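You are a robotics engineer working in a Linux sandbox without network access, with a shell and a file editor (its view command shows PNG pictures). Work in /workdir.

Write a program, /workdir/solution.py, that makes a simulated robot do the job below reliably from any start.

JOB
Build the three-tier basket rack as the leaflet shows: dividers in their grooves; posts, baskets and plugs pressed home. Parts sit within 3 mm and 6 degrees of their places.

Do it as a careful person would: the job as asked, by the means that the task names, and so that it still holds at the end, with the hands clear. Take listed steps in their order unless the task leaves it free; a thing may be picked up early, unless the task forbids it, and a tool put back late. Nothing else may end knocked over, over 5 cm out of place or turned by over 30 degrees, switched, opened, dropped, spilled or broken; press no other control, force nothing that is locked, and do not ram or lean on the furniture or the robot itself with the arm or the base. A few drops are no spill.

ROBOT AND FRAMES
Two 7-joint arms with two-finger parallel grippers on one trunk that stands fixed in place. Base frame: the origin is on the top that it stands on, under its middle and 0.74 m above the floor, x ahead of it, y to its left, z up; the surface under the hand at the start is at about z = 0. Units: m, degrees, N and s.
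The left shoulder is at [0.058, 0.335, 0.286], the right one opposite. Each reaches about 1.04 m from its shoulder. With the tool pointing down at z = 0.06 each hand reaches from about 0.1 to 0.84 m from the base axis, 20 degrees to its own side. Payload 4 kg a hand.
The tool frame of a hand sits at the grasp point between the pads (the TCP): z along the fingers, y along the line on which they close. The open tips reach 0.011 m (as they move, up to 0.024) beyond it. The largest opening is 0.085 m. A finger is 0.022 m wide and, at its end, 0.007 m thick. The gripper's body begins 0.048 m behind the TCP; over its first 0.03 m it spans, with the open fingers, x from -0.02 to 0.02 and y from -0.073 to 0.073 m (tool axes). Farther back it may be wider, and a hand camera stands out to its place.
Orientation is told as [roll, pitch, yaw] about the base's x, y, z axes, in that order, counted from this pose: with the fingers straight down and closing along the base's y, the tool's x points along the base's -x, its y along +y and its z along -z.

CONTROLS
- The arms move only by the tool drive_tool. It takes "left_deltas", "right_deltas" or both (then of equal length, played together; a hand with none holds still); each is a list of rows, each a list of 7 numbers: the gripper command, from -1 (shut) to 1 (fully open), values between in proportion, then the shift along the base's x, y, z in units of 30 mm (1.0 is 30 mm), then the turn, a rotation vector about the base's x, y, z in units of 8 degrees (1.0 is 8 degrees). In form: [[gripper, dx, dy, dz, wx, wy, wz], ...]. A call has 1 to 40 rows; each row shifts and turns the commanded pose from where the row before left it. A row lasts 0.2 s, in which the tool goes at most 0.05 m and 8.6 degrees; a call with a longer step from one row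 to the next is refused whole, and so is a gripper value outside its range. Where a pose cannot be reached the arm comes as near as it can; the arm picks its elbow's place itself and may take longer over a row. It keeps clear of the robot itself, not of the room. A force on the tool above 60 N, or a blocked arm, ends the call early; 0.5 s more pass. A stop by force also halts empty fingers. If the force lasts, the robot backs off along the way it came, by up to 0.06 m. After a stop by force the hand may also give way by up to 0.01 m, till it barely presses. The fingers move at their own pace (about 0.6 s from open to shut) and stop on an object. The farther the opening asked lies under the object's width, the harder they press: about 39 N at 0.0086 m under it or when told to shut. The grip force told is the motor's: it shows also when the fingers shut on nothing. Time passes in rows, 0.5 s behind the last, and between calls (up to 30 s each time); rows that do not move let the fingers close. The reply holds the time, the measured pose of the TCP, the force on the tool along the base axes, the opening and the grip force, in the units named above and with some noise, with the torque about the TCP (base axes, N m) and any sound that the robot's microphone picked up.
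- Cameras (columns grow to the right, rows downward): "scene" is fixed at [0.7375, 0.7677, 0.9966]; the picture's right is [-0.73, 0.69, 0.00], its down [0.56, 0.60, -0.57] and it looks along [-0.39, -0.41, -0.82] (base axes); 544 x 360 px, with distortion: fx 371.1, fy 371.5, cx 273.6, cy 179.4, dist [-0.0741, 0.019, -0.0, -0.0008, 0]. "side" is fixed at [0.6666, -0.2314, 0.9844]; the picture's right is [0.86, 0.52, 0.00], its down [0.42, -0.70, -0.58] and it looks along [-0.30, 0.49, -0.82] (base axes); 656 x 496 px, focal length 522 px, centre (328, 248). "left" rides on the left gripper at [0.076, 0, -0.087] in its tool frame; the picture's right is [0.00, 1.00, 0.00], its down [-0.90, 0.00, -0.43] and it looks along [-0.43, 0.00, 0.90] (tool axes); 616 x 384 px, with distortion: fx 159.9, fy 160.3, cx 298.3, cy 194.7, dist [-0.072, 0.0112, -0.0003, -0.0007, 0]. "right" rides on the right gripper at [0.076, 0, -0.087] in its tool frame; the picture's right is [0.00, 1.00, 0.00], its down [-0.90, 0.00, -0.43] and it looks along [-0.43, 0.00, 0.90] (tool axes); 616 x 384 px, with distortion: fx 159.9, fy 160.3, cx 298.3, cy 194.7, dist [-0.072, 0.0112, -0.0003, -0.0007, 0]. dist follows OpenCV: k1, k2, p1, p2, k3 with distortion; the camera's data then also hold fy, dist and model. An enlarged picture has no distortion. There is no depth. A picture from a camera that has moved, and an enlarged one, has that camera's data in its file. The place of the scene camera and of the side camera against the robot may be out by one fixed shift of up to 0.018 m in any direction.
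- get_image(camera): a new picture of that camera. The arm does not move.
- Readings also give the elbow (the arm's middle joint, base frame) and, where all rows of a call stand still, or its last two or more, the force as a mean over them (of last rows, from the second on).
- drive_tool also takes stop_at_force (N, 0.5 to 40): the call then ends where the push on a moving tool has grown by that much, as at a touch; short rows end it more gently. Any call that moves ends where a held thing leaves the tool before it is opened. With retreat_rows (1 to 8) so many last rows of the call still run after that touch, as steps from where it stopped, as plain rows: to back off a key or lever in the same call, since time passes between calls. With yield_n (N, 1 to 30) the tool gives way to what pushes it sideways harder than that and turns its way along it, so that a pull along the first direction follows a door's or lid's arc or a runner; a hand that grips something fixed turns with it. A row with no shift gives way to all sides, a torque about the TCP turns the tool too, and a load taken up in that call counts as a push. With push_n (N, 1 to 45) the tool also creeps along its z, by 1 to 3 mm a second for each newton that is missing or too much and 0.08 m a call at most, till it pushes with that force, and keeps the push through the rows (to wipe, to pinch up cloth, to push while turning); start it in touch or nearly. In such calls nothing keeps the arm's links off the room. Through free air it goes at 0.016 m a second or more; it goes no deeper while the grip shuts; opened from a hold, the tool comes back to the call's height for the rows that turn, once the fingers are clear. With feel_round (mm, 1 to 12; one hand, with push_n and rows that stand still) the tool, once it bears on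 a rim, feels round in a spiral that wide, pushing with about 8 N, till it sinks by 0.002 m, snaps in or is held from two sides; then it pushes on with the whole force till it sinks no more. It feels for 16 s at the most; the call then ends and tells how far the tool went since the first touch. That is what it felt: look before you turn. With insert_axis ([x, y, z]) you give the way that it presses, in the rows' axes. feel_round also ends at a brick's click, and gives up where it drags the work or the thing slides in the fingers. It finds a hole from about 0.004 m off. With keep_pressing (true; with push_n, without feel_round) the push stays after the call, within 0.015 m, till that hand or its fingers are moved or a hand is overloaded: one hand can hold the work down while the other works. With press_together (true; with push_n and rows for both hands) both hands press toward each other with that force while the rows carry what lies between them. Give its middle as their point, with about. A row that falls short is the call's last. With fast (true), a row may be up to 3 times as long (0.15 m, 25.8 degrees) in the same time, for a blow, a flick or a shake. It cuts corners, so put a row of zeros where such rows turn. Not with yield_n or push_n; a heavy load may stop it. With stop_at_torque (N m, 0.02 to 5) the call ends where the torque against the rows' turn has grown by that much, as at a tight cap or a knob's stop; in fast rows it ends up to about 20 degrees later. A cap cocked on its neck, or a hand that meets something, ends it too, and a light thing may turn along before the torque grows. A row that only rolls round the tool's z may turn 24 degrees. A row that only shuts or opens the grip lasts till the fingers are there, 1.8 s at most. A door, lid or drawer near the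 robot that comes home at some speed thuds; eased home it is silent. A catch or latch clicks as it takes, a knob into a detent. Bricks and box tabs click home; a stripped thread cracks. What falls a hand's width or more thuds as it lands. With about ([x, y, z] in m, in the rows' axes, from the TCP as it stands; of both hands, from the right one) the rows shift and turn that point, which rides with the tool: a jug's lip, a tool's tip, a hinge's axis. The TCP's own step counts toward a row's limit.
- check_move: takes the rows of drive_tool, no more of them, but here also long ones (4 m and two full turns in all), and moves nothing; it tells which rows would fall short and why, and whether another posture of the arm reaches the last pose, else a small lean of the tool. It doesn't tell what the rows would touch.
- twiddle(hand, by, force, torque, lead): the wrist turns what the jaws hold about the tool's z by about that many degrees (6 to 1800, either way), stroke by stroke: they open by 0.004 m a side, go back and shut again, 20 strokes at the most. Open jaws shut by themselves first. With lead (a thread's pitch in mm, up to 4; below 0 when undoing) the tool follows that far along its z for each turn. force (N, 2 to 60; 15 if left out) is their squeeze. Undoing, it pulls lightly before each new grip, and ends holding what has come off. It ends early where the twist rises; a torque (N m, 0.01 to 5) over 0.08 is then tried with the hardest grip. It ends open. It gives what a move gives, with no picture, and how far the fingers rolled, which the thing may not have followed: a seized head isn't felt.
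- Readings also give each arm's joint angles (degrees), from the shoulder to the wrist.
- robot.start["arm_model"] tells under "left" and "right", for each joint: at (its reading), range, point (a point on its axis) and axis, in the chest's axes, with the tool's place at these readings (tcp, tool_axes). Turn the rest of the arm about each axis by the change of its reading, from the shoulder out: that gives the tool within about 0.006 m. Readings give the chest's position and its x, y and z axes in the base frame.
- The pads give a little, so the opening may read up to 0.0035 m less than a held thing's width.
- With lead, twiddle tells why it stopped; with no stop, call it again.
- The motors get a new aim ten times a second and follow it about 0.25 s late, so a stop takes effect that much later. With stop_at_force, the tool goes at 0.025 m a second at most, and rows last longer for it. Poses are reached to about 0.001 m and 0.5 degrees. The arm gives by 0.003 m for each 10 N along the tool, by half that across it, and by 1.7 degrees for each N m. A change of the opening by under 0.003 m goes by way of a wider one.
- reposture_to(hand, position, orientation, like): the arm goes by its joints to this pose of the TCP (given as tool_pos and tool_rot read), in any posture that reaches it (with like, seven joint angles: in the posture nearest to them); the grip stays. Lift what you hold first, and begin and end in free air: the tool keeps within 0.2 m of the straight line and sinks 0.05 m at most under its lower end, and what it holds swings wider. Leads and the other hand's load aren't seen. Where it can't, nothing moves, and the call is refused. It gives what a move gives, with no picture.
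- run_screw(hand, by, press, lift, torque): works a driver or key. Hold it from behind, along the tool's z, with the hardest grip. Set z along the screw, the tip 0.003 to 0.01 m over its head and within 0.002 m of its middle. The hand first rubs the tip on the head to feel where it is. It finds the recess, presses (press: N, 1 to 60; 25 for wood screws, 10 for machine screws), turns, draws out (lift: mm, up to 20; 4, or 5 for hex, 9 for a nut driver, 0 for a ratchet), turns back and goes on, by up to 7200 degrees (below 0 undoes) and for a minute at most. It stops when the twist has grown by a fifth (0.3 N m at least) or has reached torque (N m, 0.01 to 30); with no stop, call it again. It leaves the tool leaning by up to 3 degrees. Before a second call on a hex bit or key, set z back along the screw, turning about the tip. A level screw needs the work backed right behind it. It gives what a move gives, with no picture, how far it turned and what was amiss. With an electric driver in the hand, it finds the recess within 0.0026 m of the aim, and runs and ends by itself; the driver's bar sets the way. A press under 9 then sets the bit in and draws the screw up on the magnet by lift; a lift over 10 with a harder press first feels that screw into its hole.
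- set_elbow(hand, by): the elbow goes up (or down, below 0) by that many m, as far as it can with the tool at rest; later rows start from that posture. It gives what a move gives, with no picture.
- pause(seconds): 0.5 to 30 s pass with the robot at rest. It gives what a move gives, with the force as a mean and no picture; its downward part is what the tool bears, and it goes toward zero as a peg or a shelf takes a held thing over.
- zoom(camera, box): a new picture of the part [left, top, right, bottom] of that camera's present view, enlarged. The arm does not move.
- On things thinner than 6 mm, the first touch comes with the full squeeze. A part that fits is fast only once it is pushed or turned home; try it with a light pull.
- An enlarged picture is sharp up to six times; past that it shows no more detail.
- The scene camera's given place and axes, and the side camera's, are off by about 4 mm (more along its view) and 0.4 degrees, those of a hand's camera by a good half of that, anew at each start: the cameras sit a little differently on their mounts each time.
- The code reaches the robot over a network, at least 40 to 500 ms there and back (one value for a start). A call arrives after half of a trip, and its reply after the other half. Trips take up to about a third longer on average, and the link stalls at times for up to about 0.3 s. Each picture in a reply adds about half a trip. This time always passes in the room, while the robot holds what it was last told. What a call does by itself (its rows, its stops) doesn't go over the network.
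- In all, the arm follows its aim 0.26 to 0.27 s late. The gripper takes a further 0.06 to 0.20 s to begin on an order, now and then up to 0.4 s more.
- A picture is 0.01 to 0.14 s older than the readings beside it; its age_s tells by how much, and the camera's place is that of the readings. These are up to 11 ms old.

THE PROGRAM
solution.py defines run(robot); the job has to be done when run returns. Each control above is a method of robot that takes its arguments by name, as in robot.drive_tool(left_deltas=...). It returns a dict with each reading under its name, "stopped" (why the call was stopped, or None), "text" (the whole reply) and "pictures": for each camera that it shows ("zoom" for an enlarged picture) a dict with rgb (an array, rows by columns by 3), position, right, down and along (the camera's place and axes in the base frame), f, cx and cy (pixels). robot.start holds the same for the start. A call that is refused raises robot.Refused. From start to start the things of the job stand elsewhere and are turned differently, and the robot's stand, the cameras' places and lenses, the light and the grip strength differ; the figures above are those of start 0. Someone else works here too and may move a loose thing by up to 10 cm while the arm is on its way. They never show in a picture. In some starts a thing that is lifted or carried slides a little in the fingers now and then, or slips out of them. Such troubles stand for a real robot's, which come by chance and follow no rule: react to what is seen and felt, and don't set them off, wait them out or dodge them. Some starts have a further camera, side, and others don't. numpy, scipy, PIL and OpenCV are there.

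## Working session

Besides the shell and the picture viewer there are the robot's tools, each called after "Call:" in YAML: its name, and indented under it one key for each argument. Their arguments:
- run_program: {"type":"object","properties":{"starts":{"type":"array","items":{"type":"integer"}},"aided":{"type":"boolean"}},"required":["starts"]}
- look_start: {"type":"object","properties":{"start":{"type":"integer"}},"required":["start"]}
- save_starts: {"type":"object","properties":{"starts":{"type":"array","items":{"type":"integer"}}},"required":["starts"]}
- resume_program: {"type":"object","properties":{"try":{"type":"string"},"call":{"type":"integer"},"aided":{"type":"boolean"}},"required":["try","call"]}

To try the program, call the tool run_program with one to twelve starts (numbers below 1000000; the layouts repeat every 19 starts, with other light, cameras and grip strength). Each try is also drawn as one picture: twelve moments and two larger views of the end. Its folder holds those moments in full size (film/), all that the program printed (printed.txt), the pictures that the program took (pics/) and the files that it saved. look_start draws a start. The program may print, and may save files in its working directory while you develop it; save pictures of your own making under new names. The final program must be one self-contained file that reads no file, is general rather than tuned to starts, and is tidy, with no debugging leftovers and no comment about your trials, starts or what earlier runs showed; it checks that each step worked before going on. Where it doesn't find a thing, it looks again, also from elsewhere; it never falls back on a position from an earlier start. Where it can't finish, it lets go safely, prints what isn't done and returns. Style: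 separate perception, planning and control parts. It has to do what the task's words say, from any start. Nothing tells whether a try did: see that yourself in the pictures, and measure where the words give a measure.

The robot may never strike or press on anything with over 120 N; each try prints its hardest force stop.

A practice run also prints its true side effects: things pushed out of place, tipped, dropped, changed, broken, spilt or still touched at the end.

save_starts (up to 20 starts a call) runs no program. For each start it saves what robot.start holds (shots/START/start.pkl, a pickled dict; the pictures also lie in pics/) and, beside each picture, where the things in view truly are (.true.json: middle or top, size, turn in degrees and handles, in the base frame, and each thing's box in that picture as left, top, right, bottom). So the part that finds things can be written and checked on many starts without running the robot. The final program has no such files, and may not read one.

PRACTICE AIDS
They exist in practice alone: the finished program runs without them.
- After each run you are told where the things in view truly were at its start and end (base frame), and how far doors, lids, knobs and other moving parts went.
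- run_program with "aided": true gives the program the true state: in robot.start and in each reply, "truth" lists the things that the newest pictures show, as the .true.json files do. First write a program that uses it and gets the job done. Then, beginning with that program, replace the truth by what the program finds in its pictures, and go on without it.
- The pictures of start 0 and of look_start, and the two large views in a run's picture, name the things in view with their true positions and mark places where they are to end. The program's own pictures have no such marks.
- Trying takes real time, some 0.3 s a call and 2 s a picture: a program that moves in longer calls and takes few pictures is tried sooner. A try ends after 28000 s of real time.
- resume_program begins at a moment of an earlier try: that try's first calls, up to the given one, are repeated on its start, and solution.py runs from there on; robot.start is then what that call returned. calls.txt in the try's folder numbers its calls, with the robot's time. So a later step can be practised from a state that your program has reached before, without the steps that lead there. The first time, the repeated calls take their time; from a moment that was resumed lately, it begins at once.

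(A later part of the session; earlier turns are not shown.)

```bash
cd /workdir; cat src/40_control.py src/50_scout.py
```

```text
# ======================================================================================
# Control: the arms' moves, with what they felt and heard
# ======================================================================================

class Link:
    """Calls the robot, keeps its latest readings and counts the snaps that it heard."""

    def __init__(self, robot):
        self.robot, self.readings = robot, dict(robot.start)
        self.snaps, self.checks = 0, []

    def call(self, control, **arguments):
        try:
            reply = getattr(self.robot, control)(**arguments)
        except self.robot.Refused as refusal:
            raise Refusal(f"{control} was refused: {refusal}") from refusal
        self.readings.update(reply)
        self.snaps += sum(line.count("snap") for line in reply["text"].splitlines() if "heard" in line)
        for check in self.checks:
            check()
        return reply


class Arm:
    """One arm with its gripper."""

    SHIFT_UNIT, TURN_UNIT = 0.030, 8.0
    OPENINGS, COMMANDS = (0, 0.013, 0.021, 0.030, 0.042, 0.064, 0.085), (-1, -0.7, -0.5, -0.3, 0, 0.5, 1)

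    def __init__(self, link, hand, workshop):
        self.link, self.hand = link, hand
        self.linkage = Linkage(link.readings, hand)
        self.planner = Planner(self.linkage, workshop)
        self.command = 1.0
        self.load = None
        link.checks.append(self._check_load)

    def _reading(self, name):
        return np.array(self.link.readings[f"{self.hand}_{name}"], float)

    @property
    def pose(self):
        roll, pitch, yaw = self._reading("tool_rot")
        return tool_pose(self._reading("tool_pos"), yaw, pitch, roll)

    @property
    def posture(self):
        return np.radians(self._reading("joint angles"))

    @property
    def opening(self):
        return float(self._reading("grip_width"))

    @property
    def force(self):
        return self._reading("contact_force")

    @property
    def load_pose(self):
        return self.pose @ self.load.pose

    def _check_load(self):
        """Keeps a held part's pose up to date, and opens the hand when the part is gone."""
        if self.load:
            part, hold, before = self.load.part, self.load.hold, self.load.part.pose[:3, 3]
            part.pose = self.load_pose
            if self.opening < 0.4 * hold.width:
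                self.load = None
                self.set_opening(hold.opening)
                raise Lost(part, "slipped from the fingers", (before + 2 * part.pose[:3, 3]) / 3)

    def correct_load(self, pose):
        """Takes note of where the load truly is. If that is end for end, its hold serves another use."""
        load, change = self.load, inverse(self.load_pose) @ pose
        load.pose, load.part.pose = load.pose @ change, pose
        if change[2, 2] < 0:
            load.hold, load.taken_from = replace(load.hold, use="pass" if load.hold.use == "fit" else "move"), load.taken_from @ change
            raise Trouble(f"the {load.part.name} is held by its other end")

    def hide_in(self, view):
        for screen in hand_screens(self.opening):
            view.hide(transform(self.pose, screen))

    def _drive(self, steps, **options):
        rows = [[self.command, *map(float, step[:3] / self.SHIFT_UNIT), *map(float, step[3:] / self.TURN_UNIT)]
                for step in np.asarray(steps, float)]
        return self.link.call("drive_tool", **{f"{self.hand}_deltas": rows}, **options)

    def set_opening(self, opening):
        command = float(np.interp(opening, self.OPENINGS, self.COMMANDS))
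        if command != self.command:
            self.command = command
            self._drive(np.zeros((1, 6)))

    def _reposture(self, pose, posture):
        angles = Rotation.from_matrix(pose[:3, :3] @ FINGERS_DOWN).as_euler("xyz", degrees=True)
        reply = self.link.call("reposture_to", hand=self.hand, position=pose[:3, 3].tolist(),
                               orientation=angles.tolist(), like=np.degrees(posture).tolist())
        if reply["stopped"]:
            self.hold_still()
            raise Trouble(f"the {self.hand} arm was stopped: {reply['stopped']}")

    def _swing(self, pose, posture, halvings=4):
        """Goes by the joints to a pose; in shorter stages where the robot refuses to."""
        try:
            self._reposture(pose, posture)
        except Refusal:
            if not halvings:
                raise
            halfway = (self.posture + posture) / 2
            self._swing(self.linkage.forward(halfway)[0][0], halfway, halvings - 1)
            self._swing(pose, posture, halvings - 1)

    def _posture_for(self, pose):
        (posture,), (slack,) = self.linkage.solve(pose, near=self.posture)
        if slack <= 0:
            raise Trouble(f"a pose is out of the {self.hand} arm's reach")
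        return posture

    def move_to(self, pose, within=0.001):
        """Goes to a pose close by, and again if it ends farther off than wished."""
        for _ in range(3):
            try:
                self._reposture(pose, self._posture_for(pose))
            except Refusal:
                self.glide((pose - self.pose)[:3, 3])
            if np.linalg.norm((self.pose - pose)[:2, 3]) < within:
                break

    def travel(self, pose, posture=None):
        """Goes to the pose by a clear route."""
        here, posture = self.posture, self._posture_for(pose) if posture is None else posture
        route = self.planner.route(here, posture, self.opening, self.load)
        if route is None:
            raise Trouble(f"the {self.hand} arm has no clear route")
        stops = []
        for station in route:
            pieces = 1 + int(np.degrees(np.abs(station - here)[:6].max()) / 55)
            stops += [here + (station - here) * (i + 1) / pieces for i in range(pieces)]
            here = station
        for stop in stops[:-1]:
            self._swing(self.linkage.forward(stop)[0][0], stop)
        self._swing(pose, posture)

    def glide(self, shift, step=0.010, **options):
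        """Moves the tool in a straight line; tells whether it was stopped."""
        rows = int(np.clip(np.ceil(np.linalg.norm(shift) / step), 1, 40))
        return bool(self._drive(np.tile(np.r_[shift, 0, 0, 0] / rows, (rows, 1)), **options)["stopped"])

    def probe(self, shift, force):
        """Moves slowly in a straight line until the push has grown by the force; tells whether it did."""
        return self.glide(shift, 0.004, stop_at_force=force)

    def push_down(self, force, steps=np.zeros((6, 6)), **options):
        self._drive(steps, push_n=force, insert_axis=[0.0, 0.0, -1.0], **options)

    def press_home(self, force):
        """Pushes down until something snaps, or the tool sinks no more."""
        snaps = self.link.snaps
        for _ in range(3):
            height = self.pose[2, 3]
            self.push_down(force)
            if self.link.snaps > snaps or self.pose[2, 3] > height - 0.0015:
                break

    def rub(self, radius, force):
        """Pushes down while the tool goes out to a level circle, once round it and back."""
        circle = [radius * turned("z", angle)[:, 0] for angle in range(0, 361, 36)]
        places = np.vstack([np.zeros(3), circle, np.zeros((2, 3))])
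        self.push_down(force, np.pad(np.diff(places, axis=0), ((0, 0), (0, 3))))

    def wipe(self, shift, force):
        """Pushes down while the tool shifts, until something holds it back."""
        rows = int(np.ceil(np.linalg.norm(shift) / 0.004))
        self.push_down(force, np.vstack([np.zeros((3, 6)), np.tile(np.r_[shift, 0, 0, 0] / rows, (rows, 1))]), stop_at_force=3 * force)

    def hold_still(self):
        """Lets a moment pass, in which fingers that have lost their part shut."""
        self._drive(np.zeros((3, 6)))


class Camera:
    """A hand's camera. It takes enlarged pictures, which have no distortion."""

    def __init__(self, link, arm):
        self.link, self.arm = link, arm
        picture = link.readings["pictures"][arm.hand]
        self.mount = np.zeros(6)
        self.whole = View(picture, self.mount)
        self.distortion = picture.get("dist", (0, 0))[:2]
        self.lens = inverse(arm.pose) @ self.whole.told

    def view(self, points, least=1.6):
        """A picture, enlarged at least so many times, of the part of the view that holds the points."""
        local = transform(inverse(nudged(self.arm.pose @ self.lens, self.mount)), points)
        rays = np.clip(local[:, :2] / np.maximum(local[:, 2:], 0.01), -1.4, 1.4)
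        square = (rays ** 2).sum(1, keepdims=True)
        pixels = rays * (1 + self.distortion[0] * square + self.distortion[1] * square ** 2) * self.whole.focal + self.whole.centre
        size = self.whole.size * np.clip((np.ptp(pixels, axis=0) / self.whole.size).max(), 1 / 6, 1 / least)
        corner = np.clip((pixels.min(0) + pixels.max(0) - size) / 2, 0, self.whole.size - size)
        reply = self.link.call("zoom", camera=self.arm.hand, box=[int(side) for side in (*corner, *(corner + size))])
        view = View(reply["pictures"]["zoom"], self.mount)
        self.arm.hide_in(view)
        return view


class Station:
    """Both arms. One works at a time, while the other waits out of its way."""

    PARKED = {"left": tool_pose((0.37, 0.68, 0.36), -140), "right": tool_pose((0.33, -0.33, 0.38), -140)}

    def __init__(self, robot, workshop):
        self.link = Link(robot)
        self.arms = {hand: Arm(self.link, hand, workshop) for hand in HANDS}
        self.cameras = {hand: Camera(self.link, self.arms[hand]) for hand in HANDS}
        self.parked = {hand: self.arms[hand].linkage.solve(self.PARKED[hand])[0][0] for hand in HANDS}
        for hand in HANDS:
            self.other(hand).planner.other_parked = self.arms[hand].planner.body(self.parked[hand], 0.085)

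    def other(self, hand):
        return self.arms[HANDS[1 - HANDS.index(hand)]]

    def mind(self, hand):
        """Gives the arm, with its planner told where the other one is."""
        other = self.other(hand)
        self.arms[hand].planner.other_arm = other.planner.body(other.posture, other.opening)
        return self.arms[hand]

    def is_parked(self, hand):
        return bool(gap_between(self.arms[hand].pose, self.PARKED[hand]) < 0.02)

    def park(self, hand):
        if not self.is_parked(hand):
            self.mind(hand).travel(self.PARKED[hand], self.parked[hand])

    def use(self, hand):
        self.park(self.other(hand).hand)
        return self.mind(hand)

    def handiest(self, plans, changing=1.5):
        """Of a grasp or stroke for each hand, the cheapest to which there is a route, with its hand; or None.
        Changing hands has a cost."""
        for hand in sorted(filter(plans.get, HANDS), key=lambda hand: plans[hand].cost + changing * self.is_parked(hand)):
            if self.arms[hand].planner.alone().route(self.arms[hand].posture, plans[hand].posture, plans[hand].opening):
                return hand, plans[hand]
        return None

    def look(self, hand, points, distance, slant=15, bearing=None, wrist=None, least=1.6):
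        """Moves the hand's camera to face the points, and takes their picture; None where it can't."""
        arm, camera = self.mind(hand), self.cameras[hand]
        plan = plan_look(arm.planner, arm.posture, camera.lens, np.mean(points, 0), distance, slant, bearing,
                         arm.opening, arm.load, wrist)
        if plan is None or arm.planner.route(arm.posture, plan[1], arm.opening, arm.load) is None:
            return None
        arm.travel(*plan)
        return camera.view(points, least)


# ======================================================================================
# Looking: where the cameras go, and what is made of their pictures
# ======================================================================================

def area_corners(area, height=BOARD):
    return lattice(area[::2], area[1::2], (height,))


def area_around(place, reach):
    return np.r_[place[:2] - reach, place[:2] + reach]


def area_of(points):
    return np.r_[points[:, :2].min(0), points[:, :2].max(0)]


class Scout:
    """Points the cameras, and keeps the workshop up to date with what they see."""

    AREA = (0.08, -0.29, 0.54, 0.79)
    GROUND_TOPS = (BOARD + BASKET_HEIGHT, TABLE + BASKET_HEIGHT)

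    def __init__(self, station, workshop):
        self.station, self.workshop = station, workshop

    def _look(self, points, distance, slant, bearing=None, least=2.0, first=None):
        """A picture of the points by the first hand's camera or the handier one, or else by the other; None where neither can."""
        leftness = np.mean(points, 0)[1] - 0.22 + 0.12 * (self.station.is_parked("right") - self.station.is_parked("left"))
        for hand in HANDS[::1 if (first == "left" if first else leftness > 0) else -1]:
            self.station.use(hand)
            view = self.station.look(hand, points, distance, slant, bearing, least=least)
            if view:
                return view
        return None

    def _sweep(self, bearing):
        """Pictures of the work area strip by strip, each with the area that it shows."""
        x0, y0, x1, y1 = self.AREA
        for low, high in itertools.pairwise(np.linspace(y0, y1, 5)):
            view = self._look(area_corners((x0, low, x1, high)), 0.42, 25, bearing)
            if view:
                yield view, (x0, max(y0, low - 0.14), x1, min(y1, high + 0.14))

    # --- The kit as it is laid out ---

    def survey(self):
        """Finds the kit. Until it is known, the arms keep above its tallest part."""
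        workshop = self.workshop
        workshop.ground.pose = pose_of((BOARD + POST_LENGTH) * UP)
        fits = {"post": [], "divider": [], "plug": []}
        for bearings in ((35, -35), (0,), (75, -75)):
            shots = [shot for bearing in bearings for shot in self._sweep(bearing)]
            for colour in ("blue", "pink", "yellow"):
                if not workshop.basket(colour):
                    self._note_basket(colour, [view for view, _ in shots])
            for kind in filter(workshop.missing, fits):
                stances = standing(kind, BOARD) + (standing(kind, TABLE) if kind == "plug" else [])
                fits[kind] += [fit for view, area in shots for fit in search(view, kind, stances, area, workshop.bulky)]
                self._note(kind, fits[kind])
            if not any(map(workshop.missing, ("basket", "post", "divider"))):
                break
        workshop.ground.pose = pose_of(BOARD * UP)
        if not workshop.basket("blue"):
            raise Hopeless("the blue basket is not to be seen")

    def _note_basket(self, colour, views):
        pose = find_basket(views, colour, (BLUE_TOP,) if colour == "blue" else self.GROUND_TOPS)
        if pose is not None:
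            self.workshop.add(Part("basket", self._calibrate(pose) if colour == "blue" else pose, colour, colour == "blue"))

    def _note(self, kind, fits):
        """Adds the parts that several pictures show at one place, as far as such parts are still missing."""
        for pose in agreed_on(kind, fits):
            if self.workshop.missing(kind) and self.workshop.is_free(middle_of(kind, pose)):
                self.workshop.add(Part(kind, pose))

    def _calibrate(self, pose):
        """Corrects the cameras' mounts by the blue basket, which stands at about the pose; gives its exact pose."""
        sightings = []
        for hand in HANDS:
            self.station.use(hand)
            for wrist, distance, slant in ((-100, 0.20, 10), (-30, 0.27, 45), (35, 0.32, 8), (100, 0.22, 30)):
                view = self.station.look(hand, transform(pose, BASKET_HULL), distance, slant, wrist=wrist)
                sightings.append(view and sight_basket(view, "blue", pose, FREE))
        sightings = [sighting for sighting in sightings if sighting and gap_between(sighting.pose, pose) < 0.012]
        if len(sightings) < 4:
            raise Hopeless("the blue basket is not seen well enough to set the cameras by it")
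        return calibrate(sightings, [self.station.cameras[hand].mount for hand in HANDS], BLUE_TOP)

    # --- A part that was moved or has fallen ---

    def _shots(self, place):
        """Pictures from all sides of a place, if one is given, and then of the whole work area. Each comes with
        the area that it shows and with the basket that it looks into, if any."""
        def into(baskets, bearing):
            for basket in baskets:
                rim = transform(basket.pose, SOCKETS)
                yield self._look(rim, 0.27, 15, bearing, 1.6), area_of(rim), basket

        baskets = self.workshop.open_baskets
        for bearing in (40, -50, 130, -140) if place is not None else ():
            area = area_around(place, 0.16)
            yield self._look(area_corners(area), 0.34, 20, bearing), area, None
            yield from into([basket for basket in baskets if np.hypot(*(basket.pose[:2, 3] - place[:2])) < 0.22], bearing)
        for bearing in (35, -35, 90, -90):
            yield from ((view, area, None) for view, area in self._sweep(bearing))
            yield from into(baskets, bearing)

    def _candidates(self, kind, view, area, basket):
        """The poses at which a picture seems to show a part that is not yet known, the likeliest first."""
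        if basket:
            floor = basket.pose[2, 3] + FLOOR_LEVEL
            stances = standing(kind, floor) + lying(kind, floor + 0.002) + propped(kind, floor)
            known = [part for part in self.workshop.bulky if part.kind not in ("basket", "leg")]
        else:
            stances, known = standing(kind, BOARD) + standing(kind, TABLE) + lying(kind, BOARD), self.workshop.bulky
        least = {"plug": 0.48, "post": 0.40, "divider": 0.34}[kind]
        return [fit.pose for fit in search(view, kind, stances, area, known)[:2] if fit.support > least]

    def _examine(self, kind, pose, view):
        """The exact pose of a part that a picture seems to show, from close pictures of it; None if it is not there."""
        facing = bearing_of(pose[:3, 0 if kind == "divider" else 2]) + 90
        looks = [self._look(corners_of(kind, pose, 0.025), 0.21, 28, facing + turn, 1.6) for turn in (0, 90, 180)]
        views = [view, *filter(None, looks)]
        fit = pin_down(views, kind, pose)
        return settled(kind, fit.pose) if len(views) > 1 and fit.support > 0.4 and looks_right_in(views, kind, fit.pose) else None

    def _poses_seen(self, kind, colour, place, seats):
        """The exact poses at which a missing part is seen, as the search goes on: above its seats first."""
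        for seat in seats:
            if kind != "basket" and place is not None and np.hypot(*(seat[:2, 3] - place[:2])) < 0.03:
                yield self.inspect(kind, colour, seat)
        tried = []
        for view, area, basket in self._shots(place):
            if view and kind == "basket":
                yield find_basket([view], colour, (*self.GROUND_TOPS, *(seat[2, 3] for seat in seats)))
            elif view:
                for pose in self._candidates(kind, view, area, basket):
                    if sum(np.linalg.norm(middle_of(kind, pose) - other) < 0.025 for other in tried) < 2:
                        tried.append(middle_of(kind, pose))
                        yield self._examine(kind, pose, view)

    def find(self, kind, colour, place, seats):
        """Looks for a missing part, first round the place where it last was; gives it, or None."""
        for pose in self._poses_seen(kind, colour, place, seats):
            if pose is not None and self.workshop.is_free(middle_of(kind, pose)):
                self.workshop.parts.append(Part(kind, pose, colour, examined=True))
                return self.workshop.parts[-1]
        return None

    # --- Measuring and checking ---

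    def confirm(self, hand, part):
        """Whether the hand's camera sees a loose part stand about where it was; if so, its pose is brought up to date."""
        camera, kind = self.station.cameras[hand], part.kind
        if lean_of(part.pose) > 2:
            return False
        if kind == "basket":
            view = camera.view(corners_of(kind, part.pose, 0.012), 1.3)
            sighting = sight_basket(view, part.colour, part.pose, FREE, 40)
            if not (sighting and rim_agrees(view, part.colour, sighting.pose)):
                return False
            pose = at_rest(sighting.pose, self.GROUND_TOPS)
        else:
            view = camera.view(corners_of(kind, part.pose, 0.02))
            if kind == "divider":
                fits = [Matcher([view], kind, part.pose, doubt_for(kind, part.pose)).best()]
            else:
                fits = [fit for stances in (standing, upside_down) for fit in search(
                    view, kind, stances(kind, BOARD) + stances(kind, TABLE), area_around(part.pose[:3, 3], 0.015), tries=8)]
            fit = fits and likeliest([view], kind, fits)
            if not fit or fit.support < 0.42 or lean_of(fit.pose) > 35:
                return False
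            pose = fit.pose
        part.pose = turned_like(kind, pose, part.pose)
        return True

    def measure_basket(self, basket, view):
        """Brings the place of a basket of the rack up to date, if the picture shows its floor."""
        sighting = sight_basket(view, basket.colour, basket.pose)
        if sighting and gap_between(sighting.pose, basket.pose) < 0.008:
            basket.pose = sighting.pose

    def measure_posts(self, basket, places, hand, bearing):
        """The poses of the posts that should stand at these places on a basket; None for one that is not there."""
        corners = np.vstack([corners_of("post", basket.pose @ place, 0.008) for place in places])
        view = self._look(corners, 0.32, 0, bearing, 1.4, hand)
        if view:
            self.measure_basket(basket, view)
        poses = []
        for seat in basket.pose @ np.array(places):
            fit = view and Matcher([view], "post", seat, (0.001, 0.001, 0.0003, 0.012, 0.012, 0), seat @ pose_of(-POST_LENGTH * UP)).best()
            poses.append(fit.pose if fit and fit.support > 0.4 else self.inspect("post", "", seat))
        return poses

    def _side_view(self, arm, points):
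        """A picture of what an arm holds, taken by the other hand's camera from the side of a finger; or None."""
        other = self.station.other(arm.hand)
        side = arm.pose[:3, 1] * np.sign(arm.pose[:3, 1] @ (other.linkage.shoulder - arm.pose[:3, 3]))
        view = self.station.look(other.hand, points, 0.30, 55, bearing_of(side))
        self.station.mind(arm.hand)
        if view:
            arm.hide_in(view)
        return view

    def measure_load(self, arm):
        """Finds how a held part sits in the fingers. Where that is in doubt, the other hand's camera looks as well,
        which also shows a long slide, and which end of a post is which."""
        load, camera = arm.load, self.station.cameras[arm.hand]
        kind, guess = load.part.kind, arm.load_pose
        if kind == "basket":
            sighting = sight_basket(camera.view(transform(guess, HOLES)), load.part.colour, guess, FREE)
            if sighting:
                arm.correct_load(sighting.pose)
            return
        downhill = unit(arm.pose[:3, 1] * arm.pose[2, 1] - UP)
        corners = corners_of(kind, guess, 0.012)
        own = (kind == "post" or load.hold.use != "fit") and camera.view(corners)
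        side = load.doubts and self._side_view(arm, np.vstack([corners, corners + 0.015 * downhill]))
        if own or side:
            views, pads = list(filter(None, (own, side))), arm.pose @ pose_of(0.012 * UP)
            doubt = (0.003, 0.0005, 0.003, 0.004, 0.06, 0.004)
            fits = {slide: Matcher(views, kind, shifted(guess, slide * downhill), doubt, pads).best()
                    for slide in ((0, 0.010, 0.020) if side and kind != "plug" else (0,))}
            fit = fits[max(fits, key=lambda slide: fits[slide].merit - 4 * slide)]
            if side and kind == "post":
                rival = best_of(Matcher(views, kind, flip, doubt, pads).best() for flip in flips_of(kind, fit.pose))
                fit = likeliest(views, kind, [fit, replace(rival, merit=rival.merit - 0.13)])
            if fit.support > 0.4 and (load.doubts or max(misplacement(kind, fit.pose, guess)) > 0.0025):
                arm.correct_load(fit.pose)

    def inspect(self, kind, colour, seat):
        """The pose of a part that should be in its seat, as pictures show it; None if it is not about there."""
        if kind == "basket":
            for bearing in (None, 90, -90):
                view = self._look(transform(seat, SOCKETS), 0.22, 10, bearing, 1.6)
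                sighting = view and sight_basket(view, colour, seat, FREE, 40)
                if sighting:
                    return sighting.pose
            return None
        view = self._look(corners_of(kind, seat, 0.02), 0.22, 30, yaw_of(seat) + 90 if kind == "divider" else None)
        if view is None:
            return None
        fit = Matcher([view], kind, seat, (0.002, 0.002, 0.002, 0.04, 0.04, 0.03 * (kind == "divider"))).best()
        if kind != "plug" and fit.support > 0.3 and is_home(kind, fit.pose, seat) and looks_right_in([view], kind, fit.pose):
            return fit.pose
        return self._examine(kind, seat, view)
```

```bash
cd /workdir; cat src/25_edges.py
```

```text
# --- Posts, plugs and dividers: found and measured by their outlines ---

def outline(view, kind, pose, count, whole=False):
    """About so many points (base frame) on the edges that a part shows, each with a second one farther along its edge.
    Unless the whole is asked for, points outside the picture or behind its screens are left out."""
    loops = []
    for piece in PIECES[kind]:
        points = transform(pose, piece)
        loops.append(points[_hull(view.project(points))])
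    eye = transform(inverse(pose), view.pose[:3, 3])
    marks = [transform(pose, line) for line, faces in MARKS[kind] if (np.array(faces) @ unit(eye - line[0])).max() > 0.35]
    corners = [view.project(loop) for loop in loops + marks]
    lengths = [np.linalg.norm(np.roll(loop, -1, 0) - loop, axis=1) + 1e-9 for loop in corners]
    spacing = sum(map(np.sum, lengths)) / count
    in_front = (0, 1) if kind == "divider" else (int(eye[2] < PIECES[kind][0][:, 2].min()),)
    pairs = []
    for i, (loop, length) in enumerate(zip(loops + marks, lengths)):
        ends = np.cumsum(length)
        along = np.arange(spacing / 2, ends[-1], spacing)
        k = np.searchsorted(ends, along)
        sides = (np.roll(loop, -1, 0) - loop)[k]
        spots = loop[k] + (1 - (ends[k] - along) / length[k])[:, None] * sides
        pixels = view.project(spots)
        shown = whole | view.shows(spots)
        for j in in_front if i < len(loops) else ():
            shown &= (j == i) | ~_inside(pixels, corners[j], 1.0)
        pairs.append(np.stack([spots, spots + 0.001 * unit(sides)], 1)[shown])
    return np.concatenate(pairs)


def in_picture(view, pairs):
    """The pixels of an outline's points, and the normals of its edges there."""
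    pixels = view.project(pairs)
    return pixels[..., 0, :], unit((pixels[..., 1, :] - pixels[..., 0, :])[..., ::-1] * (1, -1))


def edge_image(view, blur):
    """For each pixel: twice the direction of its edge as a vector no longer than 1, and the edge's strength."""
    if blur not in view.edges:
        rgb = cv2.GaussianBlur(view.rgb.astype(np.float32), (0, 0), blur)
        total = rgb.sum(2, keepdims=True) + 45
        tones = np.concatenate([np.log(total), rgb @ np.float32([[4, -2], [0, 4], [-4, -2]]) / total], 2)
        gx, gy = (cv2.Sobel(tones, -1, *order, scale=blur / 8) for order in ((1, 0), (0, 1)))
        xx, yy, xy = (gx * gx).sum(2), (gy * gy).sum(2), (gx * gy).sum(2)
        floor = 0.012 ** 2 + 4 * np.median(xx + yy)
        view.edges[blur] = np.dstack([(xx - yy) / (xx + yy + floor), 2 * xy / (xx + yy + floor), np.sqrt(xx + yy)]).astype(np.float32)
    return view.edges[blur]


def _doubled(normals):
    return np.stack([normals[..., 0] ** 2 - normals[..., 1] ** 2, 2 * normals[..., 0] * normals[..., 1]], -1)


def _agreement(view, blur, pixels, normals):
    """How well edges with these normals lie at each set of pixels: 1 at best, 0 by chance."""
    return (sample(edge_image(view, blur), pixels)[..., :2] * _doubled(normals)).sum(-1).mean(-1)


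def _blur_for(view, place, length):
    """The blur (px) that evens out so many m at a place."""
    pixels = length * view.focal[0] / np.linalg.norm(place - view.pose[:3, 3])
    return float(2.0 ** np.clip(np.round(np.log2(pixels)), 0, 3))


def _nearest_edges(view, pixels, normals, reach):
    """For each pixel, how far along its normal the best edge lies, and how clear that edge is (0 to 1)."""
    steps = np.arange(-reach - 0.5, reach + 0.6, 0.5)
    found = sample(edge_image(view, 1.0), pixels[:, None] + steps[:, None] * normals[:, None])
    clear, strength = (found[..., :2] * _doubled(normals)[:, None]).sum(-1)[:, 1:-1], found[..., 2]
    before, here, after = strength[:, :-2], strength[:, 1:-1], strength[:, 2:]
    merit = np.maximum(clear, 0) * here ** 0.3 * ((here >= before) & (here > after)) / (1 + (steps[1:-1] / reach) ** 2)
    at = np.arange(len(pixels)), merit.argmax(1)
    bend = np.maximum(2 * here[at] - before[at] - after[at], 1e-9)
    return steps[1:-1][at[1]] + np.clip(0.25 * (after[at] - before[at]) / bend, -0.5, 0.5), np.where(merit[at] > 0, clear[at], 0)


@dataclass
class Fit:
    """A pose that fits a part's outline; support is the share of the outline that was seen there."""
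    pose: np.ndarray
    support: float
    merit: float


class Matcher:
    """Fits a part to views. The part may be off its guess by the doubt: shifts and turns (rad) in a frame."""

    def __init__(self, views, kind, guess, doubt, frame=None):
        self.views, self.kind, self.doubt = views, kind, np.array(doubt, float)
        self.frame = pose_of(middle_of(kind, guess)) if frame is None else frame
        self.local = inverse(self.frame) @ guess

    def _pose(self, x):
        return nudged(self.frame, x * self.doubt) @ self.local

    def _outlines(self, x, count):
        """The views that show the part at x, each with its outline there."""
        outlines = [(view, outline(view, self.kind, self._pose(x), count)) for view in self.views]
        return [(view, pairs) for view, pairs in outlines if len(pairs) > count / 4]

    def _edges(self, x, reach):
        """For the outlines at x: the gaps (px) to the pictures' edges, how clear those are, and how x changes the gaps."""
        nearby = [self._pose(x + step) @ inverse(self._pose(x)) for step in 0.01 * np.eye(6)]
        for view, pairs in self._outlines(x, 140):
            pixels, normals = in_picture(view, pairs)
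            moves = np.stack([view.project(transform(other, pairs[:, 0])) - pixels for other in nearby], 2) / 0.01
            yield *_nearest_edges(view, pixels, normals, reach), np.einsum("pkd,pk->pd", moves, normals)

    def _starts(self, count, samples):
        """Places within the doubt where the blurred edges agree best, some way apart."""
        tries = np.random.default_rng(0).uniform(-2.2, 2.2, (samples, 6)) * np.linspace(0, 1, samples)[:, None] ** 0.25
        steps = tries * self.doubt
        turns = self.frame[:3, :3] @ Rotation.from_rotvec(steps[:, 3:]).as_matrix()
        scores, shifts = -0.01 * (tries ** 2 * (self.doubt > 0)).sum(1), []
        for view, pairs in self._outlines(np.zeros(6), 70):
            moved = transform(inverse(self.frame), pairs) @ turns.transpose(0, 2, 1)[:, None]
            pixels, normals = in_picture(view, moved + transform(self.frame, steps[:, :3])[:, None, None])
            blur = _blur_for(view, self.frame[:3, 3], 0.12 * self.doubt[:3].max())
            scores = scores + _agreement(view, blur, pixels, normals) / len(self.views)
            shifts.append(((pixels - pixels[0]) * normals[0]).sum(2) / blur)
        starts = []
        while shifts and len(starts) < count and np.isfinite(scores.max()):
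            best = scores.argmax()
            starts.append(tries[best])
            scores[np.hstack([shift - shift[best] for shift in shifts]).std(1) < 1.2] = -np.inf
        return starts

    def refine(self, x=np.zeros(6), reaches=(6, 4, 2.5, 2)):
        for reach in reaches:
            rows = list(self._edges(x, reach))
            if not rows:
                return Fit(self._pose(x), 0.0, 0.0)
            gaps, clear, slopes = (np.concatenate(column) for column in zip(*rows))
            step = np.zeros(6)
            for width in (reach / 1.5, reach / 2.5, reach / 3.5, reach / 3.5):
                weights = 0.3 * clear / (1 + ((gaps - slopes @ step) / width) ** 2) ** 2
                step = np.linalg.solve((slopes.T * weights) @ slopes + np.eye(6), slopes.T @ (weights * gaps) - x)
            x = x + step
        support = float(np.mean(clear * np.exp(-0.5 * ((gaps - slopes @ step) / 0.9) ** 2)))
        return Fit(self._pose(x), support, support - 0.01 * float(x @ x))

    def best(self, starts=4, samples=4000, reaches=(6, 4, 2.5, 2)):
        return best_of(self.refine(x, reaches) for x in [np.zeros(6)] + self._starts(starts, samples))


def best_of(fits):
    return max(fits, key=lambda fit: fit.merit)


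def likeliest(views, kind, fits):
    """Of fits in different attitudes, the one that explains most of the views' edges; each view may be a little off."""
    def evidence(view, pose):
        fit = Matcher([view], kind, pose, (0.001, 0.001, 0.001, 0.02, 0.02, 0.02)).refine()
        return (fit.support - 0.25) * len(outline(view, kind, fit.pose, 140)) / 40

    return max(fits, key=lambda fit: fit.merit + np.mean([evidence(view, fit.pose) for view in views]))


# Points that show a part's own colour.
SKINS = {
    "post": lattice((0,), (0,), np.linspace(-0.085, -0.012, 9)),
    "plug": lattice((-0.004, 0, 0.004), (-0.004, 0, 0.004), (-0.004,)),
    "divider": np.vstack([lattice(np.linspace(-0.05, 0.05, 9), (0,), (-0.016,)), lattice((-0.008, 0, 0.008), (0,), (-0.005,))]),
}


def paleness(view):
    """1 where a pixel is white or grey, 0 where it is coloured or black. In the shade, grey takes on the colour round it."""
    rgb = cv2.GaussianBlur(view.rgb.astype(np.float32), (0, 0), 0.7)
    total = rgb.sum(2) + 20
    tint = np.hypot((rgb[..., 0] - rgb[..., 2]) / total - 0.02, 1.3 * (rgb @ np.float32([-1, 2, -1])) / total)
    return (np.clip((np.interp(total, (260, 340), (0.27, 0.21)) - tint) / 0.07, 0, 1) * np.clip((total - 70) / 50, 0, 1)).astype(np.float32)


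def _edge_on(view, kind, pose):
    return kind == "divider" and abs(unit(view.pose[:3, 3] - pose[:3, 3]) @ pose[:3, 1]) < 0.2


def _wood_round(view, kind, pose):
    """The share of a part's outline that has something warmer in colour than the part beside it."""
    def warmth(pixels):
        rgb = sample(view.rgb, pixels[None])[0].astype(float)
        return (rgb[:, 0] - rgb[:, 2]) / (rgb.sum(1) + 20)

    pixels, normals = in_picture(view, outline(view, kind, pose, 200))
    own = np.median(warmth(view.project(transform(pose, SKINS[kind]))))
    return np.mean(np.maximum(warmth(pixels + 3 * normals), warmth(pixels - 3 * normals)) > own + 0.05) if len(pixels) else 0.0


def _looks_right(view, kind, pose, pale):
    """Whether the picture has the part's colour at the pose. A divider that stands on the board also has wood round it,
    and a plug's top is no darker than what is round it."""
    on_board = lean_of(pose) < 35 and pose[2, 3] < BOARD + HEIGHT[kind] + 0.005
    if _edge_on(view, kind, pose) or (kind == "divider" and on_board and _wood_round(view, kind, pose) < 0.66):
        return False
    pixels = view.project(transform(pose, SKINS[kind]))[None]
    if kind == "plug" and lean_of(pose) < 35:
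        light = view.rgb.sum(2, dtype=np.float32)
        around = view.project(transform(pose, _lathe((0.017, -0.006))))[None]
        if np.median(sample(light, pixels)) < 0.85 * np.median(sample(light, around)):
            return False
    return sample(pale, pixels).mean() > 0.45


def _peaks(view, kind, stances, area, pale):
    """Poses at which the outline agrees with the picture better than nearby, the best first."""
    tile, grain = 0.072, 0.003
    low, high = np.array(area[:2]), np.array(area[2:])
    counts = np.ceil((high - low) / tile).astype(int)
    size = (high - low) / counts
    spots = [np.linspace(-side / 2, side / 2, 1 + int(np.ceil(side / grain))) for side in size]
    shifts, peaks = lattice(*spots, (0,)), []
    for cell, stance in itertools.product(lattice(*map(range, counts)), stances):
        pose = shifted(stance, (*(low + (cell + 0.5) * size), 0))
        if _edge_on(view, kind, pose) or not view.sees(pose[:3, 3] + shifts[::37]).any():
            continue
        likely = np.flatnonzero(sample(pale, view.project(transform(pose, SKINS[kind]) + shifts[:, None])).mean(1) > 0.35)
        if len(likely):
            pairs = outline(view, kind, pose, 60, whole=True)
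            scores = np.zeros((len(spots[0]), len(spots[1])), np.float32)
            scores.flat[likely] = _agreement(view, _blur_for(view, pose[:3, 3], 0.0016),
                                             view.project(pairs[:, 0] + shifts[likely, None]), in_picture(view, pairs)[1])
            tops = np.flatnonzero((scores > 0.22) & (scores == cv2.dilate(scores, np.ones((5, 5), np.uint8))))
            peaks += [(scores.flat[i], shifted(pose, shifts[i])) for i in tops]
    return [pose for _, pose in sorted(peaks, key=lambda peak: -peak[0])]


def doubt_for(kind, pose):
    """How far a loose part may be from where a search puts it: shifts and turns (rad) in the base's axes."""
    if lean_of(pose) > 35:
        return (0.004, 0.004, 0.007, 0.06, 0.06, 0.15 if kind == "plug" else 0.07)
    return (0.003, 0.003, 0.0007, 0, 0, 0.06 * (kind == "divider"))


def search(view, kind, stances, area, hidden_by=(), tries=36):
    """Fits of parts in one of the stances anywhere in an area (least x and y, greatest x and y), the best first.
    Places in line with the parts of hidden_by are left out."""
    pale = paleness(view)
    covers = [view.project(transform(part.pose, BASKET_HULL) if part.kind == "basket"
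                           else corners_of(part.kind, part.pose, -0.001)) for part in hidden_by]
    covers = [cover[_hull(cover)] for cover in covers]
    tried, fits = [], []
    for pose in _peaks(view, kind, stances, area, pale):
        middle = middle_of(kind, pose)
        if (sum(np.linalg.norm(middle - other) < 0.022 for other in tried) >= (8 if lean_of(pose) > 35 else 3)
                or any(_inside(view.project(middle[None]), cover, 0.0)[0] for cover in covers)):
            continue
        tried.append(middle)
        fit = Matcher([view], kind, pose, doubt_for(kind, pose)).refine(reaches=(3 * _blur_for(view, middle, 0.0012), 5, 3, 2))
        if view.shows(transform(fit.pose, SKINS[kind])).mean() > 0.6 and _looks_right(view, kind, fit.pose, pale):
            fits.append(fit)
        if len(tried) == tries:
            break
    return distinct(kind, fits)


def distinct(kind, fits):
    """The best fit at each place, the best first."""
    kept = []
    for fit in sorted(fits, key=lambda fit: -fit.merit):
        if all(np.linalg.norm(middle_of(kind, fit.pose) - middle_of(kind, other.pose)) > 0.022 for other in kept):
            kept.append(fit)
    return kept


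def agreed_on(kind, fits):
    """The poses on which fits from several pictures agree, the surest first."""
    def weight(fit):
        return sum(other.support * np.exp(-0.5 * (gap_between(fit.pose, other.pose) / 0.007) ** 2)
                   for other in fits if other.support > 0.38)

    return [fit.pose for fit in distinct(kind, [replace(fit, merit=weight(fit)) for fit in fits]) if fit.merit > 0.82]


def pin_down(views, kind, pose):
    """The best fit in all views of a part that the first shows at about this pose.
    From one view neither its distance nor its lean is known, and its ends look much alike."""
    middle, length = middle_of(kind, pose), pose[:3, 0 if kind == "divider" else 2]
    ray = unit(views[0].pose[:3, 3] - middle)
    across = unit(np.cross(ray, length))
    frame = pose_of(middle + 0.012 * ray, np.column_stack([np.cross(across, ray), across, ray]))
    doubt = (0.004, 0.003, 0.013, 0.3, 0.25, 0.03) if kind == "divider" else (0.006, 0.001, 0.013, 0, 0.4, 0.02)
    rough = Matcher(views, kind, shifted(pose, 0.012 * ray), doubt, frame).best(8, 12000, (12, 8, 5, 3, 2)).pose
    guesses = [guess for guess in (rough, *flips_of(kind, rough)) if kind == "plug" or lean_of(guess) < 160]
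    for stance in standing(kind, 0) + lying(kind, 0)[::2] if kind == "plug" else ():
        guesses.append(shifted(stance, middle_of(kind, rough) - middle_of(kind, stance)))
    doubt = (0.003,) * 3 + (0.15 if kind == "plug" else 0.06,) * 3
    return likeliest(views, kind, [Matcher(views, kind, guess, doubt).best(3) for guess in guesses])


def looks_right_in(views, kind, pose):
    return np.mean([_looks_right(view, kind, pose, paleness(view)) for view in views]) >= 0.5


def settled(kind, pose):
    """A fitted pose, made upright or flat if it nearly is; a lying post's or plug's with its x pointing down."""
    if lean_of(pose) < (12 if kind == "plug" else 3):
        return level_pose(pose[:3, 3], yaw_of(pose))
    if kind == "divider" and abs(pose[2, 1]) > np.cos(np.radians(6)):
        middle = pose_of(middle_of(kind, pose))
        return middle @ pose_of(rotation=Rotation.from_rotvec(np.cross(pose[:3, 1] * pose[2, 1], UP)).as_matrix()) @ inverse(middle) @ pose
    if kind == "divider" or abs(pose[2, 2]) > 0.97:
        return pose
    side = unit(np.cross(UP, pose[:3, 2]))
    return pose_of(pose[:3, 3], np.column_stack([np.cross(side, pose[:3, 2]), side, pose[:3, 2]]))


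def find_basket(views, colour, tops):
    """The pose of a basket that a picture shows as a whole, with its top at about one of the heights, or None."""
    sightings = [sight_basket(view, colour, guess, FREE, 30)
                 for view in views for top in tops for guess in basket_outlines(view, colour, top)]
    sightings = [sighting for sighting in sightings if sighting and rim_agrees(sighting.view, colour, sighting.pose)]
    return at_rest(max(sightings, key=lambda sighting: len(sighting.holes)).pose, tops) if sightings else None


def at_rest(pose, tops):
    """A basket's pose, made level at the nearest of the heights if it is close to that."""
    top = min(tops, key=lambda top: abs(top - pose[2, 3]))
    return level_pose((*pose[:2, 3], top), yaw_of(pose)) if lean_of(pose) < 2.5 and abs(top - pose[2, 3]) < 0.008 else pose


def fit_on_points(pose, local, points):
    """The pose shifted and turned in the level so that its local points come nearest to the points."""
    def misfit(x):
        return (transform(nudged(pose, (x[0], x[1], 0, 0, 0, x[2])), local) - points)[:, :2].ravel() * 1000

    x = least_squares(misfit, np.zeros(3), x_scale=0.001).x
    return nudged(pose, (x[0], x[1], 0, 0, 0, x[2]))
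```

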